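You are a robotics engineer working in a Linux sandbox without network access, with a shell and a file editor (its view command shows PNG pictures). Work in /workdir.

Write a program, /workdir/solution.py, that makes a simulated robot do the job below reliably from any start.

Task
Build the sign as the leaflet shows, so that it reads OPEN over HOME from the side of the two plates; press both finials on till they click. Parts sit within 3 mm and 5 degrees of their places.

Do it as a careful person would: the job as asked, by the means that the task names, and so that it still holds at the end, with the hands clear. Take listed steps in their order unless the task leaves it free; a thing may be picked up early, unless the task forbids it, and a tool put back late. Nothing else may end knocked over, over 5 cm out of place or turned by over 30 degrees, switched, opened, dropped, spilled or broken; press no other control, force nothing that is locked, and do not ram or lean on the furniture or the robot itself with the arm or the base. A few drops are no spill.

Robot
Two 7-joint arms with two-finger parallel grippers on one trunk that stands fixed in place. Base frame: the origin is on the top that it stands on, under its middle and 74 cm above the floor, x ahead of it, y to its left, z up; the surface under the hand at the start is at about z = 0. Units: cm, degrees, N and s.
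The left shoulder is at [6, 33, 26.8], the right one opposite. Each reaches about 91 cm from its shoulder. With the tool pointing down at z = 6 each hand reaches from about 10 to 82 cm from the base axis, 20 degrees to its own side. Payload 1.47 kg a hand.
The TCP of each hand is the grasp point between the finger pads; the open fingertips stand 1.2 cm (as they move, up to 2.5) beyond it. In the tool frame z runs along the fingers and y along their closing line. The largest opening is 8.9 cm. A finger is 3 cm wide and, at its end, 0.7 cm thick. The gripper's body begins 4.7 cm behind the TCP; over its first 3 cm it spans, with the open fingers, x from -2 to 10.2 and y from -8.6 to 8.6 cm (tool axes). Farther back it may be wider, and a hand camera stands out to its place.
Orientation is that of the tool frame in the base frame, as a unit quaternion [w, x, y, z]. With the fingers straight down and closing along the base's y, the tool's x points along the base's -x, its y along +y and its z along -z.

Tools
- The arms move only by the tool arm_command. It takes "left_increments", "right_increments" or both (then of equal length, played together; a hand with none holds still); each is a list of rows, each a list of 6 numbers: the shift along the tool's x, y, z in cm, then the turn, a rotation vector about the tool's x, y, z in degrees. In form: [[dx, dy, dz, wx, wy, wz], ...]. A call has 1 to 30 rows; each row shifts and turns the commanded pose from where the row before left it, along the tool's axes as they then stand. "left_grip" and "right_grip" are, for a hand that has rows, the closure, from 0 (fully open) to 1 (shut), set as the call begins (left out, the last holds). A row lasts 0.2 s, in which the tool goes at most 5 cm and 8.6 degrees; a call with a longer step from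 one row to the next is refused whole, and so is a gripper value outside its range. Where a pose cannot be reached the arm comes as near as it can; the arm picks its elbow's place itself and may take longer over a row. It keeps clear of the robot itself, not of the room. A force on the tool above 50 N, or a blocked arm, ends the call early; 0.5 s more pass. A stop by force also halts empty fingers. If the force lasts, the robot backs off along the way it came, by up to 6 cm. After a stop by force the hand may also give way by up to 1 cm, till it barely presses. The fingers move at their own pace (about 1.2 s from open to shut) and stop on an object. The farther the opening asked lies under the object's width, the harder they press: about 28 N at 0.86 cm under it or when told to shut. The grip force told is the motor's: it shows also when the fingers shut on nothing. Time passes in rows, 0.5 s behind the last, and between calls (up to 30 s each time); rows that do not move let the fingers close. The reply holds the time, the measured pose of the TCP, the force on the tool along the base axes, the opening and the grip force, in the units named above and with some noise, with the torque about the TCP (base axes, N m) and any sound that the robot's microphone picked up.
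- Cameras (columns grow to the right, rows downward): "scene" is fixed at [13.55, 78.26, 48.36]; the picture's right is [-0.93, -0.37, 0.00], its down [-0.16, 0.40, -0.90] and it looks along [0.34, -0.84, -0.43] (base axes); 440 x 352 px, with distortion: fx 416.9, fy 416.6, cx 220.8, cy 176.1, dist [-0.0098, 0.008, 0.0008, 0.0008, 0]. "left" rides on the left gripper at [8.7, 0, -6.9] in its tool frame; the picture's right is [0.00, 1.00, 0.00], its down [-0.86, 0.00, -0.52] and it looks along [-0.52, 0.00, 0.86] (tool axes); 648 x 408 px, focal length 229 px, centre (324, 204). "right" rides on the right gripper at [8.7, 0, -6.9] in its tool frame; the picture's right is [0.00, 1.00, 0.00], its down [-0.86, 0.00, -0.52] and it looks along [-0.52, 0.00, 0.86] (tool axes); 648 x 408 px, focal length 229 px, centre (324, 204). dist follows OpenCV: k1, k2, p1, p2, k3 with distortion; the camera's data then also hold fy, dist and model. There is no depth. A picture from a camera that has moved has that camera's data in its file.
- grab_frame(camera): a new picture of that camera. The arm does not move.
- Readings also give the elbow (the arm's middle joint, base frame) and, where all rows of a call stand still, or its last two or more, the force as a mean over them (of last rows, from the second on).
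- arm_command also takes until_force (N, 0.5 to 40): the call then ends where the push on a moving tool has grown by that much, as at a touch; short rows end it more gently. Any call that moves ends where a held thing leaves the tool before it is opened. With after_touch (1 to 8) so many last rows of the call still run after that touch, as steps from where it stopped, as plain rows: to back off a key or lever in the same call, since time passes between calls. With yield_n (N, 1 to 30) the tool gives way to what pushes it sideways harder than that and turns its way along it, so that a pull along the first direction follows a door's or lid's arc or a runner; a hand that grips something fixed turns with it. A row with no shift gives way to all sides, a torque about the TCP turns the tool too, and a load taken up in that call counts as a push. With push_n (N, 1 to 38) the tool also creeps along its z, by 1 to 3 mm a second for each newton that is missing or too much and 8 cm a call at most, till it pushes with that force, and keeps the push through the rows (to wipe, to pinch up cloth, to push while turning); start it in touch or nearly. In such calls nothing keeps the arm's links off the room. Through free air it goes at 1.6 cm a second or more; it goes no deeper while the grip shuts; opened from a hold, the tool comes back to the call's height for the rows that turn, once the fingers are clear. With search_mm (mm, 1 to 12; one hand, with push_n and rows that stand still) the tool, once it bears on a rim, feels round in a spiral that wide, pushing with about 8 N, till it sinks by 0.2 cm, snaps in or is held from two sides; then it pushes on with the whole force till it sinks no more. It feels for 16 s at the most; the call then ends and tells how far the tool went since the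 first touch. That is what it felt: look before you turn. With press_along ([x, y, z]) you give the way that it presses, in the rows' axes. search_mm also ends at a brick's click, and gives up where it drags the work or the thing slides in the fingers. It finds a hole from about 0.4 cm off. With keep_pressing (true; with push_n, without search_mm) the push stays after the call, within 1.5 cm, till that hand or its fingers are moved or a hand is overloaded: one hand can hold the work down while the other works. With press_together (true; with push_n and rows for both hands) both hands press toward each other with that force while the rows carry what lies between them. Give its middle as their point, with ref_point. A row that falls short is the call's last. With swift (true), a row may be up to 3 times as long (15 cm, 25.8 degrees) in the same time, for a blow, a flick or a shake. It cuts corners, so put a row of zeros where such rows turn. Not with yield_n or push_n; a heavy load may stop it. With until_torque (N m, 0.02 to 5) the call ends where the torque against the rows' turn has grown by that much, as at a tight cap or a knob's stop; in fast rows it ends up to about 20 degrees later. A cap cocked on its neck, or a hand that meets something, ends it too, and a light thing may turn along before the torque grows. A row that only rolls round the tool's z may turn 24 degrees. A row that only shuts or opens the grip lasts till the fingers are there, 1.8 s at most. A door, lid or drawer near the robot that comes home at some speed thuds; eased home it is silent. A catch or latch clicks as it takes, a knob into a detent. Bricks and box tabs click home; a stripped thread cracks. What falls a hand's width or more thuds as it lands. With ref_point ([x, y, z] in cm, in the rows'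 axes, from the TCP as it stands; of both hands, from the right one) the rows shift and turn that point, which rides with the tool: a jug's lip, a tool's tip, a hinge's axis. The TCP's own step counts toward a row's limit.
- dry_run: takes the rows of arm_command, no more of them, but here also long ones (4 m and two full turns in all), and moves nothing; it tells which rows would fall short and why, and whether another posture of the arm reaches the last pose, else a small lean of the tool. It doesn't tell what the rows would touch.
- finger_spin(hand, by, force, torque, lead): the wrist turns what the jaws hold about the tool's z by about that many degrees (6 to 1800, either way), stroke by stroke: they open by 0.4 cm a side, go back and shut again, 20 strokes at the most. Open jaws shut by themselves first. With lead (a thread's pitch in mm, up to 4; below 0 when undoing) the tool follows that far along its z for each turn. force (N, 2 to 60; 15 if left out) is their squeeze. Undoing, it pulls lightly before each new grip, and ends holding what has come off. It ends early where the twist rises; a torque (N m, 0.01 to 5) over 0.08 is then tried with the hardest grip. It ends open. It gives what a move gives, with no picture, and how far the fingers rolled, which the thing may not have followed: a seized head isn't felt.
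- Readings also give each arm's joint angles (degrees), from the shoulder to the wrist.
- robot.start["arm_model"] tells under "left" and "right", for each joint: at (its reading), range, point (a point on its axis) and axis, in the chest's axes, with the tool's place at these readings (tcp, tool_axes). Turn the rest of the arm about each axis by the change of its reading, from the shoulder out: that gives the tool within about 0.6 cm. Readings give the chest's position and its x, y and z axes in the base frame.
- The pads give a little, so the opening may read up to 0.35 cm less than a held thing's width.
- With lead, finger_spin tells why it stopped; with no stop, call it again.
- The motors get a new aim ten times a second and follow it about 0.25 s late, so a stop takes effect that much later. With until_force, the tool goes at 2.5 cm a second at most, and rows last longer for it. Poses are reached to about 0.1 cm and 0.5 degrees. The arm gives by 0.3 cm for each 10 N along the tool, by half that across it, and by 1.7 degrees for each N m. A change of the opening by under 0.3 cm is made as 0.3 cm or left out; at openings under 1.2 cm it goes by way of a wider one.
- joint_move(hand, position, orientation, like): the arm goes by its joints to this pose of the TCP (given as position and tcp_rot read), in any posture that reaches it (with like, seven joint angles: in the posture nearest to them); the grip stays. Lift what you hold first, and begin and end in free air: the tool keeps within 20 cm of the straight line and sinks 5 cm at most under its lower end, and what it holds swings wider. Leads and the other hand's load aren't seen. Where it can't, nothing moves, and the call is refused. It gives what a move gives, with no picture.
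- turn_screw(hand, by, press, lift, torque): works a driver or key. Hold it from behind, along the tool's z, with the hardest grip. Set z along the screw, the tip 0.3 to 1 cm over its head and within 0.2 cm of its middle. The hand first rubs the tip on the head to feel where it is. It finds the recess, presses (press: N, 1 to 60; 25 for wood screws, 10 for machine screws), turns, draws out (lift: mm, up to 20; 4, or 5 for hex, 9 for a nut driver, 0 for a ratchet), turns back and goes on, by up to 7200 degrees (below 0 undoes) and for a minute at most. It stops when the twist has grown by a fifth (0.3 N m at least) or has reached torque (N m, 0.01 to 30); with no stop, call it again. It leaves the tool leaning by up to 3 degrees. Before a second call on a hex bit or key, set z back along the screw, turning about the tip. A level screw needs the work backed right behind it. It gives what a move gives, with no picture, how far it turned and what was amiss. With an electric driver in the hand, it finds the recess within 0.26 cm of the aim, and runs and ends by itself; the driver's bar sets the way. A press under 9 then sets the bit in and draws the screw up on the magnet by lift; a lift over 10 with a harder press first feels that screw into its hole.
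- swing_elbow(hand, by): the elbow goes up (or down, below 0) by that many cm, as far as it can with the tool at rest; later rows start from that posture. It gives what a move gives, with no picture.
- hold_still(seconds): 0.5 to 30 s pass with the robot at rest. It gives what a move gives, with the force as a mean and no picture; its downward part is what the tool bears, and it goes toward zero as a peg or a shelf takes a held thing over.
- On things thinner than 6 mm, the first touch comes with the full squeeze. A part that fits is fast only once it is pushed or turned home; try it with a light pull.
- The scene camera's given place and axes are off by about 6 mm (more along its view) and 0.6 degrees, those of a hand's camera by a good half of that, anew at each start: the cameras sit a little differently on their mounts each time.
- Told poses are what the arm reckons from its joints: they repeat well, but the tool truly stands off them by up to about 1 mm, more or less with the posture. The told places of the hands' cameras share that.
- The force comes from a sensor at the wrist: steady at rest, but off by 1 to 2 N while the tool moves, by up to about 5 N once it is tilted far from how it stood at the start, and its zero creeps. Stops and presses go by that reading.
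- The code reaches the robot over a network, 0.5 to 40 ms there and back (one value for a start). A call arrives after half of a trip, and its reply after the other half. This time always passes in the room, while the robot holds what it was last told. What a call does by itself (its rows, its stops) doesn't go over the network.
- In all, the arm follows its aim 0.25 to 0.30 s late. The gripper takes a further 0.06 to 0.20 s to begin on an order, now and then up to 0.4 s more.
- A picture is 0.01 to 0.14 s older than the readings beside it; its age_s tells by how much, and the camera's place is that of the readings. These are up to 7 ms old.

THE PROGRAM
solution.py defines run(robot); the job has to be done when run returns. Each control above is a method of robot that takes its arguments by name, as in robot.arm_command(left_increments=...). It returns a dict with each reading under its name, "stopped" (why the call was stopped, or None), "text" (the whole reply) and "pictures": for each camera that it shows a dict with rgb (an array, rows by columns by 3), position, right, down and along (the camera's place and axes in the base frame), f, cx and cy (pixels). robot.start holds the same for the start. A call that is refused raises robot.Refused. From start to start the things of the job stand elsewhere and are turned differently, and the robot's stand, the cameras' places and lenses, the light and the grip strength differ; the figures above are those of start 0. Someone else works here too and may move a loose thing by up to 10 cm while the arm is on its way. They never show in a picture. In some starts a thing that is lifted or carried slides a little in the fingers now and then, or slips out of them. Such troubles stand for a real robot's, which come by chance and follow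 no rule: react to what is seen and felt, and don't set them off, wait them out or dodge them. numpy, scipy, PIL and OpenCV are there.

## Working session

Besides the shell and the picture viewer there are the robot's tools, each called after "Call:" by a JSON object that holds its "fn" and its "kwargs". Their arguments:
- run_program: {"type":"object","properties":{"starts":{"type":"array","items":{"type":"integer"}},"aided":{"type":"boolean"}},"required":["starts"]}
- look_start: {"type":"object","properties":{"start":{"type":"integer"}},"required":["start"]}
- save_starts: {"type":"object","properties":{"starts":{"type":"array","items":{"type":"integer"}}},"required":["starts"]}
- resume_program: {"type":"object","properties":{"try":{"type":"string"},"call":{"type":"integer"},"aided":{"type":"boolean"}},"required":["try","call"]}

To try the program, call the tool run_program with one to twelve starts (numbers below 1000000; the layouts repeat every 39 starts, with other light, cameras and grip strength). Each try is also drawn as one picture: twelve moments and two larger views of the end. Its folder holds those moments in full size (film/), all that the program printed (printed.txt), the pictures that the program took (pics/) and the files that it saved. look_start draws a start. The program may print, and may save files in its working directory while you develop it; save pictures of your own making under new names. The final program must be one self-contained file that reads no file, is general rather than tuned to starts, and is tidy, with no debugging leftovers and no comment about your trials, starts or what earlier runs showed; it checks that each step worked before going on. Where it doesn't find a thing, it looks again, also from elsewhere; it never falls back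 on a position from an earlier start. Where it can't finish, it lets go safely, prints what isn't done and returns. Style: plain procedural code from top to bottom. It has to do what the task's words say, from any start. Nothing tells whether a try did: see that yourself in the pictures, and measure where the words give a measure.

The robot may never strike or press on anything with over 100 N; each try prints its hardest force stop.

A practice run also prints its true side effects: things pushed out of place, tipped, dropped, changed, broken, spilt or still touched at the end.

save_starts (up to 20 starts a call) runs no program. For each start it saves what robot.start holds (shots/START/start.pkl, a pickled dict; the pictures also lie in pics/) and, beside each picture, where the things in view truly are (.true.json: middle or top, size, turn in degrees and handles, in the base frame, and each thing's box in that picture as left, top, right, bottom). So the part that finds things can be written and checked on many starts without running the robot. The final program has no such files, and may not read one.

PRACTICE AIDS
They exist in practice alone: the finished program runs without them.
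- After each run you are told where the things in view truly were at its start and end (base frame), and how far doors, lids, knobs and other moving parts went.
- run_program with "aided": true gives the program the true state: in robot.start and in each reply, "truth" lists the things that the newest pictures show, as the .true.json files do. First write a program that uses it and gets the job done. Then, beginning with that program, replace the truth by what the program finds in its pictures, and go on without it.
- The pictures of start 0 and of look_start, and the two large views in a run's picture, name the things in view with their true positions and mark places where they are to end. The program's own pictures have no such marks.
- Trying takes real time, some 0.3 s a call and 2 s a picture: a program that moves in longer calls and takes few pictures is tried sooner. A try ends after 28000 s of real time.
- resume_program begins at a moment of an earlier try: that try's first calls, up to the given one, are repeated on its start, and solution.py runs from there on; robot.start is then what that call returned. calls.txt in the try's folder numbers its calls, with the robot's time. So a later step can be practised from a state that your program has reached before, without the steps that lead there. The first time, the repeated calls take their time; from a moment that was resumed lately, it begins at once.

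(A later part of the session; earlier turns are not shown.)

```bash
cd /workdir && cat src/d_find.py
```

```text
# ---------------------------------------------------------------- finding parts

CELL = 0.5
GROUND = np.stack(np.meshgrid(np.arange(-12, 80, CELL), np.arange(-100, 75, CELL), indexing="ij"), -1)
LEAST_MATCH = {"white": 0.33, "wood": 0.45, "red": 0.42, "green": 0.42, "blue": 0.42}
ON_TABLE = np.array([1.5, 1.5, 0, 0, 0, 6])
ANYHOW = np.array([0.6, 0.6, 0.6, 10.0, 10.0, 6.0])
AS_LAID, FALLEN, PROPPED = range(3)


def known():
    return [part for part in state["parts"] if part["pose"] is not None]


def colour_map(view, colour):
    """How much each pixel looks like a part of this colour. White parts show by their edges."""
    if colour not in view["colours"]:
        view["colours"][colour] = np.int16(likeness(view, colour) * PACKING)
    return view["colours"][colour]


def likeness(view, colour):
    tone = np.log(smooth(view) + 4)
    red, green, blue = (tone - np.median(tone[::4, ::4], (0, 1))).transpose(2, 0, 1)
    redness, blueness = red - green, blue - green
    purple = redness + 0.5 * blueness
    if colour == "white":
        neutral = np.clip((0.25 - np.hypot(purple * 2, blueness)) * 12, 0, 1)
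        return cv2.GaussianBlur(length(view["fine"] / PACKING) * cv2.erode(neutral, np.ones((3, 3))), (0, 0), 2) * 2
    margin = {"red": purple - 0.2, "green": -purple - 0.17,
              "blue": np.minimum(blueness - 0.15 * green - 0.25, 0.2 - abs(purple)),
              "wood": np.minimum(-blueness - 0.16, 0.2 - abs(purple))}[colour]
    return np.clip(0.5 + margin * 10, 0, 1)


def behind_leaflet(view, points):
    if state["leaflet"] is None:
        return np.zeros(points.shape[:-1], bool)
    face = inv(state["leaflet"] @ turn(x=-LEAFLET_LEAN))
    eye, points = apply(face, view["told"][:3, 3]), apply(face, points)
    crossing = eye + (points - eye) * (eye[1] / (eye[1] - np.maximum(points[..., 1:2], 0.1)))
    return (points[..., 1] > 0) & (abs(crossing[..., 0]) < 21.5) & (crossing[..., 2] < LEAFLET_FACE + 1)


def unexplained(view):
    """A copy of a view without the leaflet's print and the edges of the parts whose places are known."""
    camera, (rows, columns) = camera_of(view), view["free"].shape
    pixels = np.stack(np.meshgrid(np.arange(1.5, columns, 4), np.arange(1.5, rows, 4)), -1)
    rays = np.dstack([(pixels - view["centre"]) / view["f"], np.ones(pixels.shape[:2])]) @ camera[:3, :3].T
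    ends = camera[:3, 3] + rays * camera[2, 3] / np.maximum(-rays[..., 2:], 0.05)
    keep = cv2.erode(cv2.resize(np.uint8(~behind_leaflet(view, ends)), (columns, rows)), np.ones((5, 5)))
    for part in known():
        points, directions = seen_outline(view, part["kind"], part["pose"])
        strokes, depth = project(view, points[:, None] + directions[:, None] * [[-0.3], [0.3]])
        cv2.polylines(keep, list(np.int32(np.round(strokes[depth.min(1) > 3]))), False, 0, 4)
    fine = view["fine"] * keep[..., None]
    return {**view, "fine": fine, "coarse": cv2.GaussianBlur(fine, (0, 0), 1.5), "colours": {}}


def votes(views, colour, height):
    """A plan of the table that tells where the views agree on a colour at this height."""
    cells = np.dstack([GROUND, np.full(GROUND.shape[:2], height)])
    total, weights = np.zeros(GROUND.shape[:2]), 0.2 / 40 ** 2
    for view in views:
        pixels, depth = project(view, cells)
        seen = in_sight(view, pixels, depth) & ~behind_leaflet(view, cells)
        weight = seen / length(cells - view["told"][:3, 3]) ** 2
        total, weights = total + weight * sample(colour_map(view, colour), pixels), weights + weight
    return np.float32(total / weights)


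def resting(kind, rotation):
    """The pose of a part that lies like this with its middle over the origin."""
    low = apply(rotation, edges_of(kind)[:, 0] if kind in GLYPHS else part_points(kind))[:, 2].min()
    if kind == "finial":
        low = min(apply(rotation, BALL)[2] - BALL_RADIUS, 0 if rotation[2, 2] > 0.9 else np.inf)
    return shift(*-apply(rotation, UP * SIZE[kind][2] / 2)[:2], -low) @ rotation


def rests_of(kind, manner=FALLEN):
    """The ways in which a part can lie: as the kit is laid out, on any face, or else on the plinth
    or propped up by something."""
    if kind in ("post", "finial"):
        faces = [turn(y=90 if kind == "post" else 85), np.eye(4)]
        slants = [turn(y=angle) for angle in (45, 60, 75, 105, 120, 135) if kind == "post"]
    else:
        flat = 91.7 if kind in GLYPHS else 90
        faces = [np.eye(4), turn(x=flat), turn(x=180), turn(x=-flat), turn(y=90), turn(y=-90)]
        slants = [rotation for angle in range(0, 360, 18) if angle % 90
                  for rotation in (turn(x=angle), turn(y=angle), turn(y=angle) @ turn(x=90))]
    if kind == "rail":
        faces = faces[:3]
        slants = [turn(y=angle) @ face for angle in (-12, -6, 6, 12) for face in faces] + [turn(x=30), turn(x=60)]
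    rests = [resting(kind, rotation) for rotation in faces]
    if manner == PROPPED:
        return [shift(z=SIZE["plinth"][2]) @ rest for rest in rests] + [resting(kind, rotation) for rotation in slants]
    return rests if manner == FALLEN else rests[:1]


def likely_spots(plan, kind, rest, count, preference=1.0):
    """Places and headings at which the part's footprint stands out in a plan of votes."""
    extent = np.ptp(apply(rest, part_points(kind)), axis=0)[:2]
    half = int(length(extent) / 2 / CELL) + 6
    x, y = np.mgrid[-half:half + 1, -half:half + 1] * CELL
    yaws = np.arange(0, 180, 3 if extent.max() > 20 else 10)
    fits = []
    for c, s in zip(np.cos(np.radians(yaws)), np.sin(np.radians(yaws))):
        beyond = np.maximum(abs(c * x + s * y) - extent[0] / 2, abs(c * y - s * x) - extent[1] / 2)
        core, ring = beyond < 0.1, (beyond > 1) & (beyond < 2.5)
        fits.append(cv2.filter2D(plan, -1, core / core.sum() - 0.8 * ring / ring.sum()))
    best, which, spots = np.max(fits, 0), np.argmax(fits, 0), []
    best *= (best > 0.12) * preference
    while len(spots) < count and best.max() > 0:
        i = np.unravel_index(best.argmax(), best.shape)
        spots.append(shift(*GROUND[i]) @ turn(z=yaws[which[i]]))
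        best[length(GROUND - GROUND[i]) < max(2.6, extent.max() / 3)] = 0
    return spots


def nearest_views(views, point, count):
    """The closest views that show a point."""
    showing = [view for view in views
               if in_sight(view, *project(view, point[None]))[0] and not behind_leaflet(view, point) and distances(
                   np.linspace(view["told"][:3, 3], point, 20), robot_obstacles()).min() > 0]
    return sorted(showing, key=lambda view: length(view["told"][:3, 3] - point))[:count]


def agreement(view, kind, pose, layer, slides=np.zeros((1, 2)), cover=(), axes=np.eye(3)[:2], crosswise=False):
    """How many pixels of the model's outline lie on edges that run the same way, for each slide of
    the model along the axes; and how many are in sight. crosswise counts only level edges."""
    points, directions = seen_outline(view, kind, pose, cover)
    pixels, depth = project(view, points)
    along = project(view, points + 0.4 * directions)[0] - pixels
    weight = length(along) * in_sight(view, pixels, depth) * (unit(along)[:, 0] ** 2 if crosswise else 1)
    rates = np.stack([project(view, points + axis)[0] - project(view, points - axis)[0]
                      for axis in axes / 2]).reshape(len(axes), -1)
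    grain = sample(view[layer], pixels + (slides @ rates).reshape(len(slides), -1, 2))
    wanted = grain_across(unit(along)) * weight[:, None]
    return grain.reshape(len(slides), -1) @ wanted.ravel(), weight.sum()


def match(kind, pose, views, cover=()):
    """The evidence for a part at this pose, and the share of its outline that is borne out."""
    found, sought = np.sum([np.hstack(agreement(view, kind, pose, "fine", cover=cover)) for view in views], 0)
    return found - 0.3 * sought, found / (sought + 20)


def evidence_of(find):
    return find["match"][0]


def search(kind, spot, rest, views, span, step, spread=ON_TABLE):
    """The best poses of a part near a spot, one each way round, after a coarse search."""
    steps = np.arange(-span, span + 0.1, step)
    slides = np.stack(np.meshgrid(steps, steps), -1).reshape(-1, 2)
    size = np.ptp(apply(rest, part_points(kind))[:, :2], axis=0).max()
    yaws = np.arange(0, 180, 12) if size < 8 else np.arange(-3, 4) * 55 / size
    one_sided = SYMMETRY.get(kind) != 2 or rest[2, 2] < 0.9
    if one_sided:
        yaws = np.r_[yaws, yaws + 180]
    tried = []
    for yaw in yaws:
        pose = spot @ turn(z=yaw) @ rest
        found, sought = map(sum, zip(*(agreement(view, kind, pose, "coarse", slides) for view in views)))
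        tried.append((found.max() - 0.15 * sought, yaw, moved(pose, (*slides[found.argmax()], 0))))
    tried.sort(key=lambda entry: -entry[0])
    rivals = [entry for entry in tried if one_sided and abs((entry[1] - tried[0][1]) % 360 - 180) < 60]
    poses = [refine(kind, entry[2], views, spread, middle_of(kind, entry[2])) for entry in tried[:1] + rivals[:1]]
    return sorted(({"kind": kind, "pose": pose, "match": match(kind, pose, views)} for pose in poses),
                  key=evidence_of, reverse=True)


def middle_of(kind, pose):
    return shift(*apply(pose, (0, 0, SIZE[kind][2] / 2)))


def camera_shift(views):
    """The shift of a camera on its mount that best lays the open fingers' outline on its pictures."""
    grain = cv2.GaussianBlur(grain_map(sum(map(smooth, views)) / len(views)), (0, 0), 1.5)
    shifts = np.mgrid[-0.9:0.91:0.1, -0.9:0.91:0.1, -1.6:1.61:0.2].reshape(3, -1).T
    rows = finger_outline()
    ends = [apply(inv(MOUNT), rows[:, 0] + k * rows[:, 1]) - shifts[:, None] for k in (0, 0.1)]
    pixels, ahead = (p[..., :2] / p[..., 2:] * views[0]["f"] + views[0]["centre"] for p in ends)
    return shifts[(sample(grain, pixels) * grain_across(unit(ahead - pixels))).sum((1, 2)).argmax()]


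def calibrate(views):
    """Fits the cameras' places on their mounts to the open fingers and to the plinth."""
    spread, total = np.r_[np.tile((0.3, 0.3, 0.6, 0.4, 0.4, 0.4), 2), ON_TABLE], np.zeros(18)
    for i, hand in enumerate(HANDS):
        total[6 * i:6 * i + 3] = camera_shift([view for view in views if view["hand"] == hand])
        state["camera_error"][hand] = twist(total[6 * i:6 * i + 6])
    plinth = state["parts"][0]
    find_sign(nearest_views(views, plinth["pose"][:3, 3] + 3 * UP, 6))
    for reach in np.repeat((8, 5, 3, 2, 1.5), 3):
        state["camera_error"] = {"left": twist(total[:6]), "right": twist(total[6:12])}
        rows, frame = [], shift(*plinth["pose"][:3, 3])
        for view in views:
            found = finger_edges(view, min(reach, 3)), model_edges(view, "plinth", plinth["pose"], reach)
            for on_plinth, (points, distance, rate, weight) in enumerate(found):
                rates = np.zeros((len(points), 3, 6))
                rates[:, HANDS.index(view["hand"])] = -rates_for(camera_of(view), points, rate)
                rates[:, 2] = on_plinth * rates_for(frame, points, rate)
                rows.append((rates.reshape(-1, 18), distance, weight))
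        total[12:] = 0
        total += solve(*(np.concatenate(column) for column in zip(*rows)), reach, spread, total)
        plinth["pose"] = frame @ twist(total[12:]) @ inv(frame) @ plinth["pose"]
    for view in views:
        mask_gripper(view)
    rough, state["leaflet"] = state["leaflet"], None
    leaflet, share = find_leaflet(views, plinth["pose"])
    state["leaflet"] = leaflet if share > LEAST_MATCH["white"] else rough


def find_leaflet(views, plinth):
    """The leaflet stands somewhere behind the plinth and faces the robot."""
    steps = np.arange(-1.6, 1.7, 0.4)
    slides, tried = np.stack(np.meshgrid(steps, steps), -1).reshape(-1, 2), []
    views = nearest_views(views, plinth[:3, 3] + (16, 0, 3), 5) or views
    for x in np.arange(10, 35, 3.5):
        for y in np.arange(-14, 15, 3.5):
            for yaw in np.arange(-96, -83, 2):
                pose = shift(*plinth[:2, 3] + (x, y)) @ turn(z=yaw)
                found = sum(agreement(view, "leaflet", pose, "coarse", slides)[0] for view in views)
                tried.append((np.max(found), moved(pose, (*slides[np.argmax(found)], 0))))
    pose = refine("leaflet", max(tried, key=lambda entry: entry[0])[1], views, ON_TABLE, reaches=(8, 6, 4, 3, 2))
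    return pose, match("leaflet", pose, views)[1]


def tint(kind, pose, views):
    """How much of the part's colour the views show along its middle."""
    if COLOUR[kind] == "white":
        return 1.0
    width, _, height = SIZE[kind]
    share = np.linspace(-1, 1, 9)[:, None]
    points = apply(pose, {"post": 4.7 * UP + share * 4 * UP, "finial": BALL + share * 0.8 * UP}.get(
        kind, 0.9 * height * UP + share * (0.45 * width, 0, 0)))
    shown = np.concatenate([sample(colour_map(view, COLOUR[kind]), pixels)[in_sight(view, pixels, depth)]
                            for view in views for pixels, depth in [project(view, points)]])
    return shown.sum() / (len(shown) + 1)


def fits_near(kinds, spot, rest, views, spread):
    """The best fits of each of these like-sized kinds near a spot. A rail fits fairly well when it is
    off by a slot, so it is tried that far to both sides too."""
    views = nearest_views(views, middle_of(kinds[0], spot @ rest)[:3, 3], 5)
    if not views:
        return []
    first = max((search(kinds[0], spot @ shift(x), rest, views[:4], 3.0, 0.5)[0]
                 for x in ((0, -PITCH, PITCH) if kinds[0] == "rail" else (0,))), key=evidence_of)
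    if first["match"][1] < 0.6 * LEAST_MATCH[COLOUR[kinds[0]]]:
        return []
    finds = [find for kind in kinds for find in search(kind, first["pose"] @ inv(rest), rest, views, 1.8, 0.36, spread)]
    return [find for find in finds if find["match"][1] > LEAST_MATCH[COLOUR[find["kind"]]]
            and tint(find["kind"], find["pose"], views) > 0.4]


def overlap(a, b):
    points = apply(a["pose"], part_points(a["kind"]))
    return distances(points, part_obstacles(b["kind"], b["pose"])).min() < -0.4


def likelihood(parts):
    """For each cell of the table, how likely one of these lost parts is there. A letter is only sought
    near its last places, as much else is white."""
    far = 0.0 if parts[0]["kind"] in GLYPHS else 0.4
    if not all(part["traces"] for part in parts):
        return np.ones(GROUND.shape[:2])
    away = np.min([length(GROUND - spot[:2]) for part in parts for spot in part["traces"]], 0)
    return np.where(away < 28, far + (1 - far) * np.exp(-(away / 18) ** 2), far)


def free_votes(views, colour, on_plinth):
    """The votes for a colour on the free table, or on the plinth."""
    plinth, level = state["parts"][0], on_plinth * SIZE["plinth"][2]
    plan = votes(views, colour, level + (1.8 if colour == "white" else 1.3))
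    cells = np.dstack([GROUND, np.full(plan.shape, level + 1.3)])
    taken = robot_obstacles() + room_obstacles()[:2] + cover_for(None)
    plan[distances(cells, taken) < (1.2 if colour == "white" else 0.2)] = 0
    plan[(GROUND[..., 0] < -3) | (abs(GROUND[..., 1] - state["leaflet"][1, 3] - 2) > 50)] = 0
    return plan * (distances(cells, part_obstacles("plinth", plinth["pose"])) < 4) if on_plinth else plan


def locate(parts, views, manner):
    """Looks for parts that are alike in colour and size; sets the poses of those it finds, and gives them."""
    if not parts:
        return []
    kinds = sorted({part["kind"] for part in parts})
    white, views = kinds[0] in GLYPHS, [unexplained(view) for view in views]
    plans, kept, nearness = {}, [], likelihood(parts)
    for rest in rests_of(kinds[0], manner):
        raised = apply(rest, part_points(kinds[0]))[:, 2].min() > 2
        if raised not in plans:
            plans[raised] = free_votes(views, COLOUR[kinds[0]], raised)
        count = len(parts) + ((22, 4, 1) if white else (2, 2, 1))[manner]
        for spot in likely_spots(plans[raised], kinds[0], turn(x=90) if white and manner else rest, count, nearness):
            sure = [finds[0] for finds in kept if finds[0]["match"][1] > 0.48]
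            if white and manner == AS_LAID and (len(sure) >= len(parts) or any(
                    length(spot[:3, 3] - find["pose"][:3, 3]) < 3.2 for find in sure)):
                continue
            finds = [find for find in fits_near(kinds, spot, rest, views, ANYHOW if manner == PROPPED else ON_TABLE)
                     if not any(overlap(find, part) for part in known())]
            if finds:
                kept = best_apart(kept + [sorted(finds, key=evidence_of, reverse=True)])
    assign(parts, kept[:len(parts)])
    return [part for part in parts if part["pose"] is not None]


def best_apart(spots):
    """Of lists of rival fits, the best ones that don't overlap, best first. A rail's plain faces fit
    wherever its slotted one does, so rails go by evidence instead of share."""
    kept = []
    for finds in sorted(spots, key=lambda finds: -finds[0]["match"][finds[0]["kind"] != "rail"]):
        if not any(overlap(finds[0], rival[0]) for rival in kept):
            kept.append(finds)
    return kept


def assign(parts, spots):
    """Shares out spots among parts so that the evidence is greatest. Notes for each how much better
    than the least it matches, and by how much it leads its rivals."""
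    best = [[next((find for find in finds if find["kind"] == part["kind"]), None) for finds in spots] for part in parts]
    evidence = np.array([[evidence_of(find) if find else -1e6 for find in row] for row in best])
    for i, j in zip(*linear_sum_assignment(-evidence.reshape(len(parts), -1))):
        if best[i][j]:
            rivals = [evidence_of(find) for find in spots[j] if find is not best[i][j]]
            parts[i].update(pose=best[i][j]["pose"], lead=evidence[i, j] - max(rivals, default=-999),
                            excess=best[i][j]["match"][1] - LEAST_MATCH[COLOUR[parts[i]["kind"]]])
```

```bash
cd /workdir && cat src/c_vision.py; ls dev; cat runs/044_start111/pics/150_*.json | head -40
```

```text
# ---------------------------------------------------------------- pictures

MOUNT = shift(8.663, 0, -6.855) @ turn(y=-31.13) @ turn(z=90)
PACKING = np.float32(4096)  # Maps are kept as 16-bit numbers, scaled by this.


def camera_of(view):
    return view["told"] @ state["camera_error"][view["hand"]]


def project(view, points):
    """Pixel places and depths of points."""
    camera = camera_of(view)
    p = (points - camera[:3, 3]) @ camera[:3, :3]
    return p[..., :2] / np.maximum(p[..., 2:], 0.1) * view["f"] + view["centre"], p[..., 2]


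def sample(image, pixels, mode=cv2.INTER_LINEAR):
    flat = pixels.reshape(-1, 2)
    padded = np.zeros((len(flat) // 256 + 1, 256, 2), np.float32)
    padded.reshape(-1, 2)[:len(flat)] = flat
    values = cv2.remap(image, padded, None, mode).reshape(-1, *image.shape[2:])
    values = values[:len(flat)].reshape(pixels.shape[:-1] + image.shape[2:])
    return values / PACKING if image.dtype == np.int16 else values


def smooth(view):
    return cv2.GaussianBlur(np.float32(view["rgb"]), (0, 0), 0.7)


def make_view(hand, picture, gap):
    """A picture with its camera, its edge maps and a mask of what the gripper leaves free."""
    told = np.eye(4)
    told[:3, :3] = Rotation.from_matrix(np.c_[picture["right"], picture["down"], picture["along"]]).as_matrix()
    told[:3, 3] = picture["position"]
    view = {"hand": hand, "told": told, "tool": told @ inv(MOUNT), "gap": gap, "f": picture["f"],
            "centre": np.array([picture["cx"], picture["cy"]]) - 0.5, "rgb": picture["rgb"], "colours": {}}
    view["linear"] = np.int16(cv2.GaussianBlur(np.float32(picture["rgb"] / 128) ** 2.2, (0, 0), 0.7) * PACKING)
    mask_gripper(view)
    return view


def mask_gripper(view):
    view["free"] = free_mask(view)
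    view["fine"] = np.int16(grain_map(smooth(view)) * PACKING) * view["free"][..., None]
    view["coarse"] = cv2.GaussianBlur(view["fine"], (0, 0), 1.5)


def grain_map(image):
    """Per pixel a vector as long as the edge there is clear, at twice the angle of its gradient."""
    light = cv2.blur(image.mean(2), (5, 5))[..., None] + 25
    gx, gy = (cv2.Sobel(image, -1, *order, scale=1 / 8) / light for order in ((1, 0), (0, 1)))
    double = np.dstack([(gx * gx - gy * gy).sum(2), (2 * gx * gy).sum(2)])
    power = length(double)[..., None]
    return double / (power + max(0.03 ** 2, 4 * np.median(power[::3, ::3])))


def grain_across(along):
    """The grain that edges with these directions in the picture have."""
    dx, dy = along[..., 0], along[..., 1]
    return np.stack([dy * dy - dx * dx, -2 * dx * dy], -1)


def free_mask(view):
    mask = np.ones(view["rgb"].shape[:2], np.uint8)
    for points in gripper_hulls(view["gap"]):
        pixels, _ = project(view, apply(view["tool"], points))
        cv2.fillConvexPoly(mask, cv2.convexHull(np.int32(np.round(pixels))), 0)
    mask[[0, -1]] = mask[:, [0, -1]] = 0
    return cv2.erode(mask, np.ones((7, 7), np.uint8))


def in_sight(view, pixels, depth):
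    return (sample(view["free"], pixels, cv2.INTER_NEAREST) > 0) & (depth > 3)


# ---------------------------------------------------------------- the gripper's shape

# Straight edges of an open finger's outline, in tool axes.
FINGER_EDGES = np.array([[(1.52, 5.13, 1.03), (1.52, 4.64, 1.03)], [(1.52, 5.2, 0.85), (1.51, 5.22, -0.49)],
                         [(0.72, 5.9, -0.12), (0.71, 5.92, -2.36)], [(1.12, 4.43, 1.01), (-1.03, 4.45, 1.05)],
                         [(-1.4, 4.43, 0.78), (-1.43, 4.44, -2.41)], [(0.61, 6.7, -3.46), (0.6, 7.44, -4.18)]])


def fingertip(gap):
    """How far the fingertips stand beyond the TCP at this opening."""
    return np.interp(gap, (0, 1.8, 3.6, 5.3, 7, 8.9), (2.45, 2.5, 2.43, 2.23, 1.85, 1.22))


def corners(xs, ys, zs):
    return np.array([(x, y, z) for x in xs for y in ys for z in zs], float)


def gripper_hulls(gap):
    """Convex pieces of the fingers, their links and the body, in tool axes."""
    g, tip = gap / 2, fingertip(gap)
    hulls = [np.r_[corners((-2.2, 2.2), (-5.2, 5.2), (-4.7,)), corners((-3, 3), (-5.3, 5.3), (-9,))]]
    for side in (1, -1):
        pad = np.r_[corners((-1.55, 1.55), (g, g + 0.7), (tip,)),
                    corners((-1.55, 1.55), (g, g + 1.4), (tip - 1, tip - 4))]
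        link = np.r_[corners((-1.5, 1.5), (g + 0.3, g + 1.5), (tip - 3.7, tip - 5.3)),
                     corners((-1.5, 1.5), (1.2,), (-4.7,))]
        knuckle = np.r_[corners((-0.7, 0.7), (g + 1.4,), (tip - 4, tip - 5.5)),
                        corners((-0.7, 0.7), (g + 4.95,), (tip - 6.6, tip - 7.4)),
                        corners((-0.7, 0.7), (4.5,), (-7.5,))]
        hulls += [piece * (1, side, 1) for piece in (pad, link, knuckle)]
    return hulls


# ---------------------------------------------------------------- fitting models to edges

REACHES = (4, 3, 2, 2, 1.5)  # How many pixels away edges are sought, round by round.


def find_edges(view, points, directions, reach, masked=True):
    """For model edge points: the distance to the picture's edge, how that changes as the
    point moves, and a weight. Points that aren't in sight are left out."""
    pixels, depth = project(view, points)
    along = project(view, points + 0.02 * directions)[0] - pixels
    seen = length(along) * depth > 0.004 * view["f"]
    if masked:
        seen &= in_sight(view, pixels, depth)
    points, pixels, along = points[seen], pixels[seen], unit(along[seen])
    if not len(points):
        return points, np.zeros(0), points, np.zeros(0)
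    normal = along[:, ::-1] * (1, -1)
    offsets = np.arange(-reach - 1, reach + 1.01, 0.5)
    line = pixels[:, None] + offsets[:, None] * normal[:, None]
    profile = sum(sample(view["linear"], line + k * along[:, None]) for k in (-1, 0, 1)) / 3
    slope = length(profile[:, 2:] - profile[:, :-2]) / (profile.mean((1, 2))[:, None] + 0.1)
    middle, before, after, offsets = slope[:, 1:-1], slope[:, :-2], slope[:, 2:], offsets[2:-2]
    strength = middle / (middle + 0.08) * ((middle >= before) & (middle > after))
    best = np.arange(len(points)), (strength * np.exp(-(offsets / reach) ** 2)).argmax(1)
    bend = np.minimum(before[best] - 2 * middle[best] + after[best], -1e-9)
    distance = offsets[best[1]] + np.clip(0.25 * (before[best] - after[best]) / bend, -0.25, 0.25)
    rate = np.stack([((project(view, points + 0.01 * axis)[0] - pixels) * normal).sum(1) * 100
                     for axis in np.eye(3)], 1)
    return points, distance, rate, strength[best] ** 2


def hidden(points, eye, obstacles):
    covered = np.zeros(len(points), bool)
    for pose, half, radius in obstacles:
        start = apply(inv(pose), eye)
        sides = np.array([-1, 1])[:, None, None] * (half + radius + 0.1)
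        shares = (sides - start) / (apply(inv(pose), points) - start + 1e-9)
        enters, leaves = shares.min(0).max(1), shares.max(0).min(1)
        covered |= (enters < np.minimum(leaves, 1)) & (leaves > 0)
    return covered


def seen_outline(view, kind, pose, cover=()):
    """A part's outline in base axes, without what the obstacles in cover hide."""
    eye = camera_of(view)[:3, 3]
    points, directions = outline(kind, apply(inv(pose), eye))
    points = apply(pose, points)
    seen = ~hidden(points, eye, cover)
    return points[seen], directions[seen] @ pose[:3, :3].T


def model_edges(view, kind, pose, reach, cover=()):
    return find_edges(view, *seen_outline(view, kind, pose, cover), reach)


def finger_outline():
    return np.concatenate([edge(a * (1, side, 1), b * (1, side, 1), UP, UP, 0.25)
                           for a, b in FINGER_EDGES for side in (1, -1)])


def finger_edges(view, reach):
    rows = finger_outline()
    return find_edges(view, apply(view["tool"], rows[:, 0]), rows[:, 1] @ view["tool"][:3, :3].T, reach, False)


def rates_for(frame, points, rate):
    """How the pixel distances change with a shift and a turn about the frame's own axes."""
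    rate = rate @ frame[:3, :3]
    return np.c_[rate, np.radians(np.cross(apply(inv(frame), points), rate))]


def solve(rates, distance, weight, reach, spread, so_far):
    """One robust least-squares step; spread tells how far each unknown may go from its start."""
    prior = 1 / np.maximum(spread, 1e-4) ** 2
    step = np.zeros(len(prior))
    for scale in (reach / 2, reach / 4):
        w = weight / (1 + ((distance - rates @ step) / max(scale, 0.5)) ** 2)
        step = np.linalg.solve(rates.T * w @ rates + np.diag(prior), rates.T @ (w * distance) - prior * so_far)
    return step


def fit_together(models, views, spread, frame, reaches):
    """The motion that lays models (kind, pose, cover) on the edges of the views. It shifts and
    turns about the axes of frame by about as much as spread says."""
    total = np.zeros(6)
    for reach in reaches:
        motion = frame @ twist(total) @ inv(frame)
        found = [model_edges(view, kind, motion @ pose, reach, cover) for view in views for kind, pose, cover in models]
        points, distance, rate, weight = (np.concatenate(column) for column in zip(*found))
        total += solve(rates_for(moved(frame, frame[:3, :3] @ total[:3]), points, rate),
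                       distance, weight, reach, spread, total)
    return frame @ twist(total) @ inv(frame)


def refine(kind, pose, views, spread, frame=None, reaches=REACHES, cover=()):
    """Moves one model onto the edges of the views; without a frame, about level axes."""
    frame = shift(*pose[:3, 3]) if frame is None else frame
    return fit_together([(kind, pose, cover)], views, spread, frame, reaches) @ pose

base.py
col.py
collect.txt
e1.py
e10.py
e11.py
e12.py
e13.py
e14.py
e15.py
e16.py
e17.py
e2.py
e3.py
e4.py
e5.py
e6.py
e7.py
e8.py
e9.py
ed.py
extra.py
fin.py
geo.py
held
hooks.py
kin.py
lay.py
leaflets.pkl
lib.py
mont.py
ortho.py
platehook.py
rect.py
rows.pkl
rp.py
scenes.py
seq.py
show.py
sv.py
t1.py
t10.py
t11.py
t12.py
t13.py
t14.py
t15.py
t16.py
t2.py
t20.py
t21.py
t22.py
t23.py
t24.py
t25.py
t26.py
t27.py
t28.py
t29.py
t3.py
t30.py
t31.py
t32.py
t33.py
t34.py
t35.py
t36.py
t37.py
t38.py
t39.py
t4.py
t40.py
t41.py
t42.py
t43.py
t44.py
t45.py
t46.py
t47.py
t48.py
t49.py
t5.py
t50.py
t51.py
t52.py
t53.py
t54.py
t55.py
t56.py
t57.py
t6.py
t60.py
t61.py
t62.py
t63.py
t64.py
t65.py
t66.py
t67.py
t7.py
t8.py
t9.py
tile.py
tl.py
tp.py
truth.py
x1.py
x2.py
{"position": [29.1, 0.41, 20.8], "right": [0.5017, 0.865, 0.001], "down": [0.5995, -0.3485, 0.7206], "along": [0.6236, -0.3609, -0.6934], "f": 228.6, "cx": 324.0, "cy": 204.0, "age_s": 0.106}
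```

```bash
cd /workdir && cat src/e_arm.py
```

```text
# ---------------------------------------------------------------- arm kinematics

def other(hand):
    return HANDS[1 - HANDS.index(hand)]


def joints(hand):
    return np.array(state["reading"][hand + "_joint angles"], float)


def tool(hand):
    w, x, y, z = state["reading"][hand + "_tcp_rot"]
    T = shift(*state["reading"][hand + "_position"])
    T[:3, :3] = Rotation.from_quat([x, y, z, w]).as_matrix()
    return moved(T, state["bias"][hand])


def gap_of(hand):
    return state["reading"][hand + "_finger_gap"]


def chain(hand, q):
    """Joint points, joint axes and tool poses for rows of joint angles."""
    model = state["arm_model"][hand]
    angles = np.radians(np.atleast_2d(q) - model["at"])
    R, t = np.tile(np.eye(3), (len(angles), 1, 1)), np.tile(state["chest"], (len(angles), 1))
    points, axes = [], []
    for angle, axis, point in zip(angles.T, unit(np.array(model["axis"])), np.array(model["point"])):
        points.append(R @ point + t)
        axes.append(R @ axis)
        K = np.cross(np.eye(3), axis)
        R = R @ (np.eye(3) + np.sin(angle)[:, None, None] * K + (1 - np.cos(angle))[:, None, None] * (K @ K))
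        t = points[-1] - R @ point
    T = np.tile(np.eye(4), (len(angles), 1, 1))
    T[:, :3, :3], T[:, :3, 3] = R @ np.array(model["tool_axes"]).T, R @ model["tcp"] + t
    return np.stack(points, 1), np.stack(axes, 1), T


def converge(hand, goals, q, free=(1, 1, 1, 1, 1, 1, 1), rounds=14):
    """Damped least squares from q to the goal poses; gives the angles and which arrived."""
    q = np.array(np.atleast_2d(q), float)
    for _ in range(rounds):
        points, axes, T = chain(hand, q)
        miss = goals[..., :3, :3] @ T[:, :3, :3].transpose(0, 2, 1)
        spin = np.stack([miss[:, 2, 1] - miss[:, 1, 2], miss[:, 0, 2] - miss[:, 2, 0],
                         miss[:, 1, 0] - miss[:, 0, 1]], 1) / 2
        angle = np.arctan2(length(spin), (np.trace(miss, axis1=1, axis2=2) - 1) / 2)
        error = np.c_[(goals[..., :3, 3] - T[:, :3, 3]) / 30, unit(spin) * angle[:, None]]
        J = np.concatenate([np.cross(axes, T[:, None, :3, 3] - points) / 30, axes], 2) * np.array(free)[:, None]
        step = (J @ np.linalg.solve(J.transpose(0, 2, 1) @ J + 2e-3 * np.eye(6), error[..., None]))[..., 0]
        q += np.degrees(step * np.minimum(1, 0.5 / (abs(step).max(1, keepdims=True) + 1e-9)))
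    return q, length(error) < 2e-3


def awkwardness(hand, q):
    """A cost of postures: low with the elbow up and the joints far from their ends."""
    low, high = np.array(state["arm_model"][hand]["range"]).T
    room = np.minimum(q - low, high - q)
    cost = (abs(q[:, 2]) / 60 + abs(q[:, 4]) / 200 + np.clip(1 - room / 22, 0, 1).sum(1) * 2
            + np.clip(1 - q[:, 5] / 20, 0, 1.5) + np.clip(-q[:, 1] - 60, 0, 99) / 15)
    return np.where((room > (8, 8, 8, 5, 8, 8, 9)).all(1), cost, np.inf)


def postures(hand, goals):
    """For each goal pose, several postures that reach it and their costs (inf where none does)."""
    offset = goals[:, :3, 3] - state["chest"] - state["arm_model"][hand]["point"][0]
    base = heading(offset.T) * state["arm_model"][hand]["axis"][0][2]
    seeds = np.array([(-swivel, -10, swivel, 125, wrist, 60, 0) for swivel in (0, -30, 30)
                      for wrist in (0, -75, 75)], float)
    q = np.tile(seeds, (len(goals), 1))
    q[:, 0] += np.repeat(base, len(seeds))
    goals = np.repeat(goals, len(seeds), 0)
    q, arrived = converge(hand, goals, q, (1, 1, 0, 1, 1, 1, 1), 26)
    q[:, 6] = (q[:, 6] + 180) % 360 - 180
    cost = np.where(arrived, awkwardness(hand, q), np.inf)
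    return q.reshape(-1, len(seeds), 7), cost.reshape(-1, len(seeds))


# ---------------------------------------------------------------- clearance
# An obstacle is a box with rounded edges: (pose of its middle, half sizes, radius).

def block(frame, xs, ys, zs, radius=0.0):
    low, high = np.array([xs, ys, zs], float).T
    return frame @ shift(*(low + high) / 2), (high - low) / 2, radius


TABLE = block(np.eye(4), (-100, 200), (-200, 200), (-50, 0))


def distances(points, obstacles):
    """From each point to the nearest obstacle."""
    nearest = np.full(points.shape[:-1], 30.0)
    flat = points.reshape(-1, 3)
    low, high = flat.min(0), flat.max(0)
    for pose, half, radius in obstacles:
        centre, extent = pose[:3, 3], abs(pose[:3, :3]) @ half + radius + 12
        if (centre + extent > low).all() and (centre - extent < high).all():
            d = abs((flat - centre) @ pose[:3, :3]) - half
            beyond = np.maximum(d, 0)
            d = np.sqrt(np.einsum("ij,ij->i", beyond, beyond)) + np.minimum(np.maximum(np.maximum(
                d[:, 0], d[:, 1]), d[:, 2]), 0)
            nearest = np.minimum(nearest, d.reshape(nearest.shape) - radius)
    return nearest


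def fill(hulls, spacing):
    """Points that span convex pieces."""
    points = list(hulls)
    for hull in hulls:
        a, b = (hull[i] for i in np.triu_indices(len(hull), 1))
        steps = np.linspace(0, 1, int(length(a - b).max() / spacing) + 2)[:, None, None]
        points.append((a + steps * (b - a)).reshape(-1, 3))
    points = np.concatenate(points)
    return points[np.unique(np.round(points / spacing * 1.2), axis=0, return_index=True)[1]]


@lru_cache(None)
def hand_points(gap):
    """Points of the whole hand in tool axes, and the room that each should keep."""
    body, *fingers = gripper_hulls(gap)
    far = [body, np.r_[corners((-3, 3), (-5, 5), (-9,)), corners((-3.5, 3.5), (-4, 4), (-15,))],
           corners((-5.6, -3), (-1.8, 1.8), (-8.1, -11.9)), corners((7.3, 10.4), (-1.4, 1.4), (-6.5, -9.7)),
           np.array([(3.5, 0, -12.5), (8, 0, -9.5)])]
    points = np.concatenate([*fingers, fill(fingers, 0.9), *far, fill(far, 1.8)])
    return points, np.interp(-points[:, 2], (2, 5, 7), (0.0, 0.1, 0.5))


def arm_balls(hand, q):
    """Middles and radii of balls that cover the arm from the shoulder to the flange."""
    points, axes, T = chain(hand, q)
    shoulder, upper, elbow, wrist, flange = (points[:, j] for j in (0, 2, 3, 4, 6))
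    side, back = axes[:, 1], -T[:, :3, 2]
    balls = [(shoulder, 5.5), (shoulder + 6.5 * side, 5.5), (0.7 * shoulder + 0.3 * upper + 6 * side, 5.5),
             (0.5 * shoulder + 0.5 * upper + 2 * side, 5.5), (0.25 * shoulder + 0.75 * upper, 5.5), (elbow, 9)]
    balls += [(elbow + k * (wrist - elbow), radius) for k, radius in ((0.3, 7.5), (0.55, 6), (0.8, 6), (1, 6))]
    balls += [(flange + k * back, 4.3) for k in (10, 6, 2)]
    return np.stack([middle for middle, _ in balls], 1), np.array([radius for _, radius in balls])


def robot_obstacles():
    """The camera mast between the arms, and the arms' columns."""
    origin = np.eye(4)
    found = [block(origin, (-1.5, 1.5), (-1.5, 1.5), (0, 5.5), 3), block(origin, (-11, 8.5), (-2.8, 2.8), (8, 12)),
             block(shift(z=10) @ turn(y=-12), (-2, 2), (-1.8, 1.8), (0, 70))]
    for hand in HANDS:
        foot = shift(*state["arm_model"][hand]["point"][0][:2])
        found += [block(foot, (0, 0), (0, 0), (0, 24), 4.7), block(foot, (-4.6, 4.6), (-4.6, 4.6), (0, 0), 1.2),
                  block(foot, (-8.5, -4), (-2.5, 2.5), (2, 6))]
    return found


def idle_obstacles(hand, q):
    middles, radii = arm_balls(hand, q)
    T = chain(hand, q)[2][0]
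    return ([(shift(*middle), np.zeros(3), radius) for middle, radius in zip(middles[0], radii)]
            + [block(T, (-5.6, 10.4), (-8.6, 8.6), (-15, 2.5))])


def reserved_for(hand, alone=False):
    """The wide berth that the robot gives to the hand's own column and to the other arm."""
    column = block(shift(*state["arm_model"][hand]["point"][0][:2]), (0, 0), (0, 0), (12, 24), 9.0)
    idle = idle_obstacles(other(hand), PARK if alone else joints(other(hand)))
    return [column] + [(pose, half, radius + (9 if i < 2 else 4)) for i, (pose, half, radius) in enumerate(idle)]


def room_obstacles():
    """The leaflet, the wall behind it, and the space left to other people's things on both sides."""
    leaflet, (right, left) = state["leaflet"], state["sides"]
    if leaflet is None:
        return [block(np.eye(4), (20, 150), (-150, 150), (0, 26))]
    square = shift(*leaflet[:2, 3])
    return [block(leaflet @ turn(x=-LEAFLET_LEAN), (-21.3, 21.3), (-0.3, 12), (-8, LEAFLET_FACE)),
            block(square, (21, 60), (-150, 150), (0, 150)),
            block(square, (-40, 21), (-150, right), (0, 17)), block(square, (-12, 21), (-150, -64), (0, 36)),
            block(square, (-29, 21), (left, 150), (0, 7.5)), block(square, (-32, 21), (70, 150), (0, 30)),
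            block(square, (0, 21), (51, 150), (0, 38))]


def part_obstacles(kind, pose):
    width, depth, height = SIZE[kind]
    if kind == "finial":
        return [block(pose, (0, 0), (0, 0), (1.0, BALL[2]), BALL_RADIUS + 0.1)]
    if kind in GLYPHS:
        return [block(pose, (-2.2, 2.2), (-0.9, 0.9), (0, FOOT)), block(pose, (-2.1, 2.1), (-0.7, 0.7), (0, height))]
    return [block(pose, (-width / 2, width / 2), (-depth / 2, depth / 2), (0, height))]


def obstacles_for(hand, but=None, alone=False):
    """All that this hand has to keep clear of, save the table and the part but."""
    found = room_obstacles() + robot_obstacles()
    found += idle_obstacles(other(hand), PARK if alone else joints(other(hand)))
    for part in state["parts"]:
        if part is not but and part["pose"] is not None:
            found += part_obstacles(part["kind"], part["pose"])
    return found


@lru_cache(None)
def part_points(kind):
    width, depth, height = SIZE[kind]
    return fill([corners((-width / 2, width / 2), (-depth / 2, depth / 2), (0, height))], 1.2)


def placed(poses, points):
    return points @ poses[:, :3, :3].transpose(0, 2, 1) + poses[:, None, :3, 3]


def hand_room(poses, gap, obstacles):
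    points, margins = hand_points(round(gap, 1))
    return (distances(placed(poses, points), obstacles) - margins).min(1)


def arm_room(hand, q, gap, obstacles):
    """The least room of the arm's links to the obstacles, and of the hand to its own upper arm."""
    middles, radii = arm_balls(hand, q)
    room = (distances(middles[:, 4:], obstacles) - radii[4:]).min(1)
    points = placed(chain(hand, q)[2], hand_points(round(gap, 1))[0][::5])
    points = np.concatenate([points, middles[:, 9:]], 1)
    own = length(points[:, :, None] - middles[:, None, :4]) - radii[:4]
    own[:, -4:] -= radii[9:, None]
    return np.minimum(room, own.min((1, 2)))


def berth(hand, q, gap, reserved):
    """How far postures keep out of the reserved space."""
    middles, radii = arm_balls(hand, q)
    return np.minimum(hand_room(chain(hand, q)[2], gap, reserved),
                      (distances(middles[:, 6:], reserved[1:]) - radii[6:]).min(1))


def doubt(hand, q, gap):
    """A cost of postures that the robot may refuse, or with the wrist where it didn't get to."""
    wrists, misses = chain(hand, q)[0][:, 4], np.zeros(len(q))
    for which, posture in state["missed"]:
        misses += (which == hand) & (length(wrists - chain(hand, posture)[0][0, 4]) < 4.5)
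    return (2 * np.clip(1 - berth(hand, q, gap, reserved_for(hand, alone=True)), 0, None)
            + np.where(misses < 2, 20 * misses, np.inf))
```

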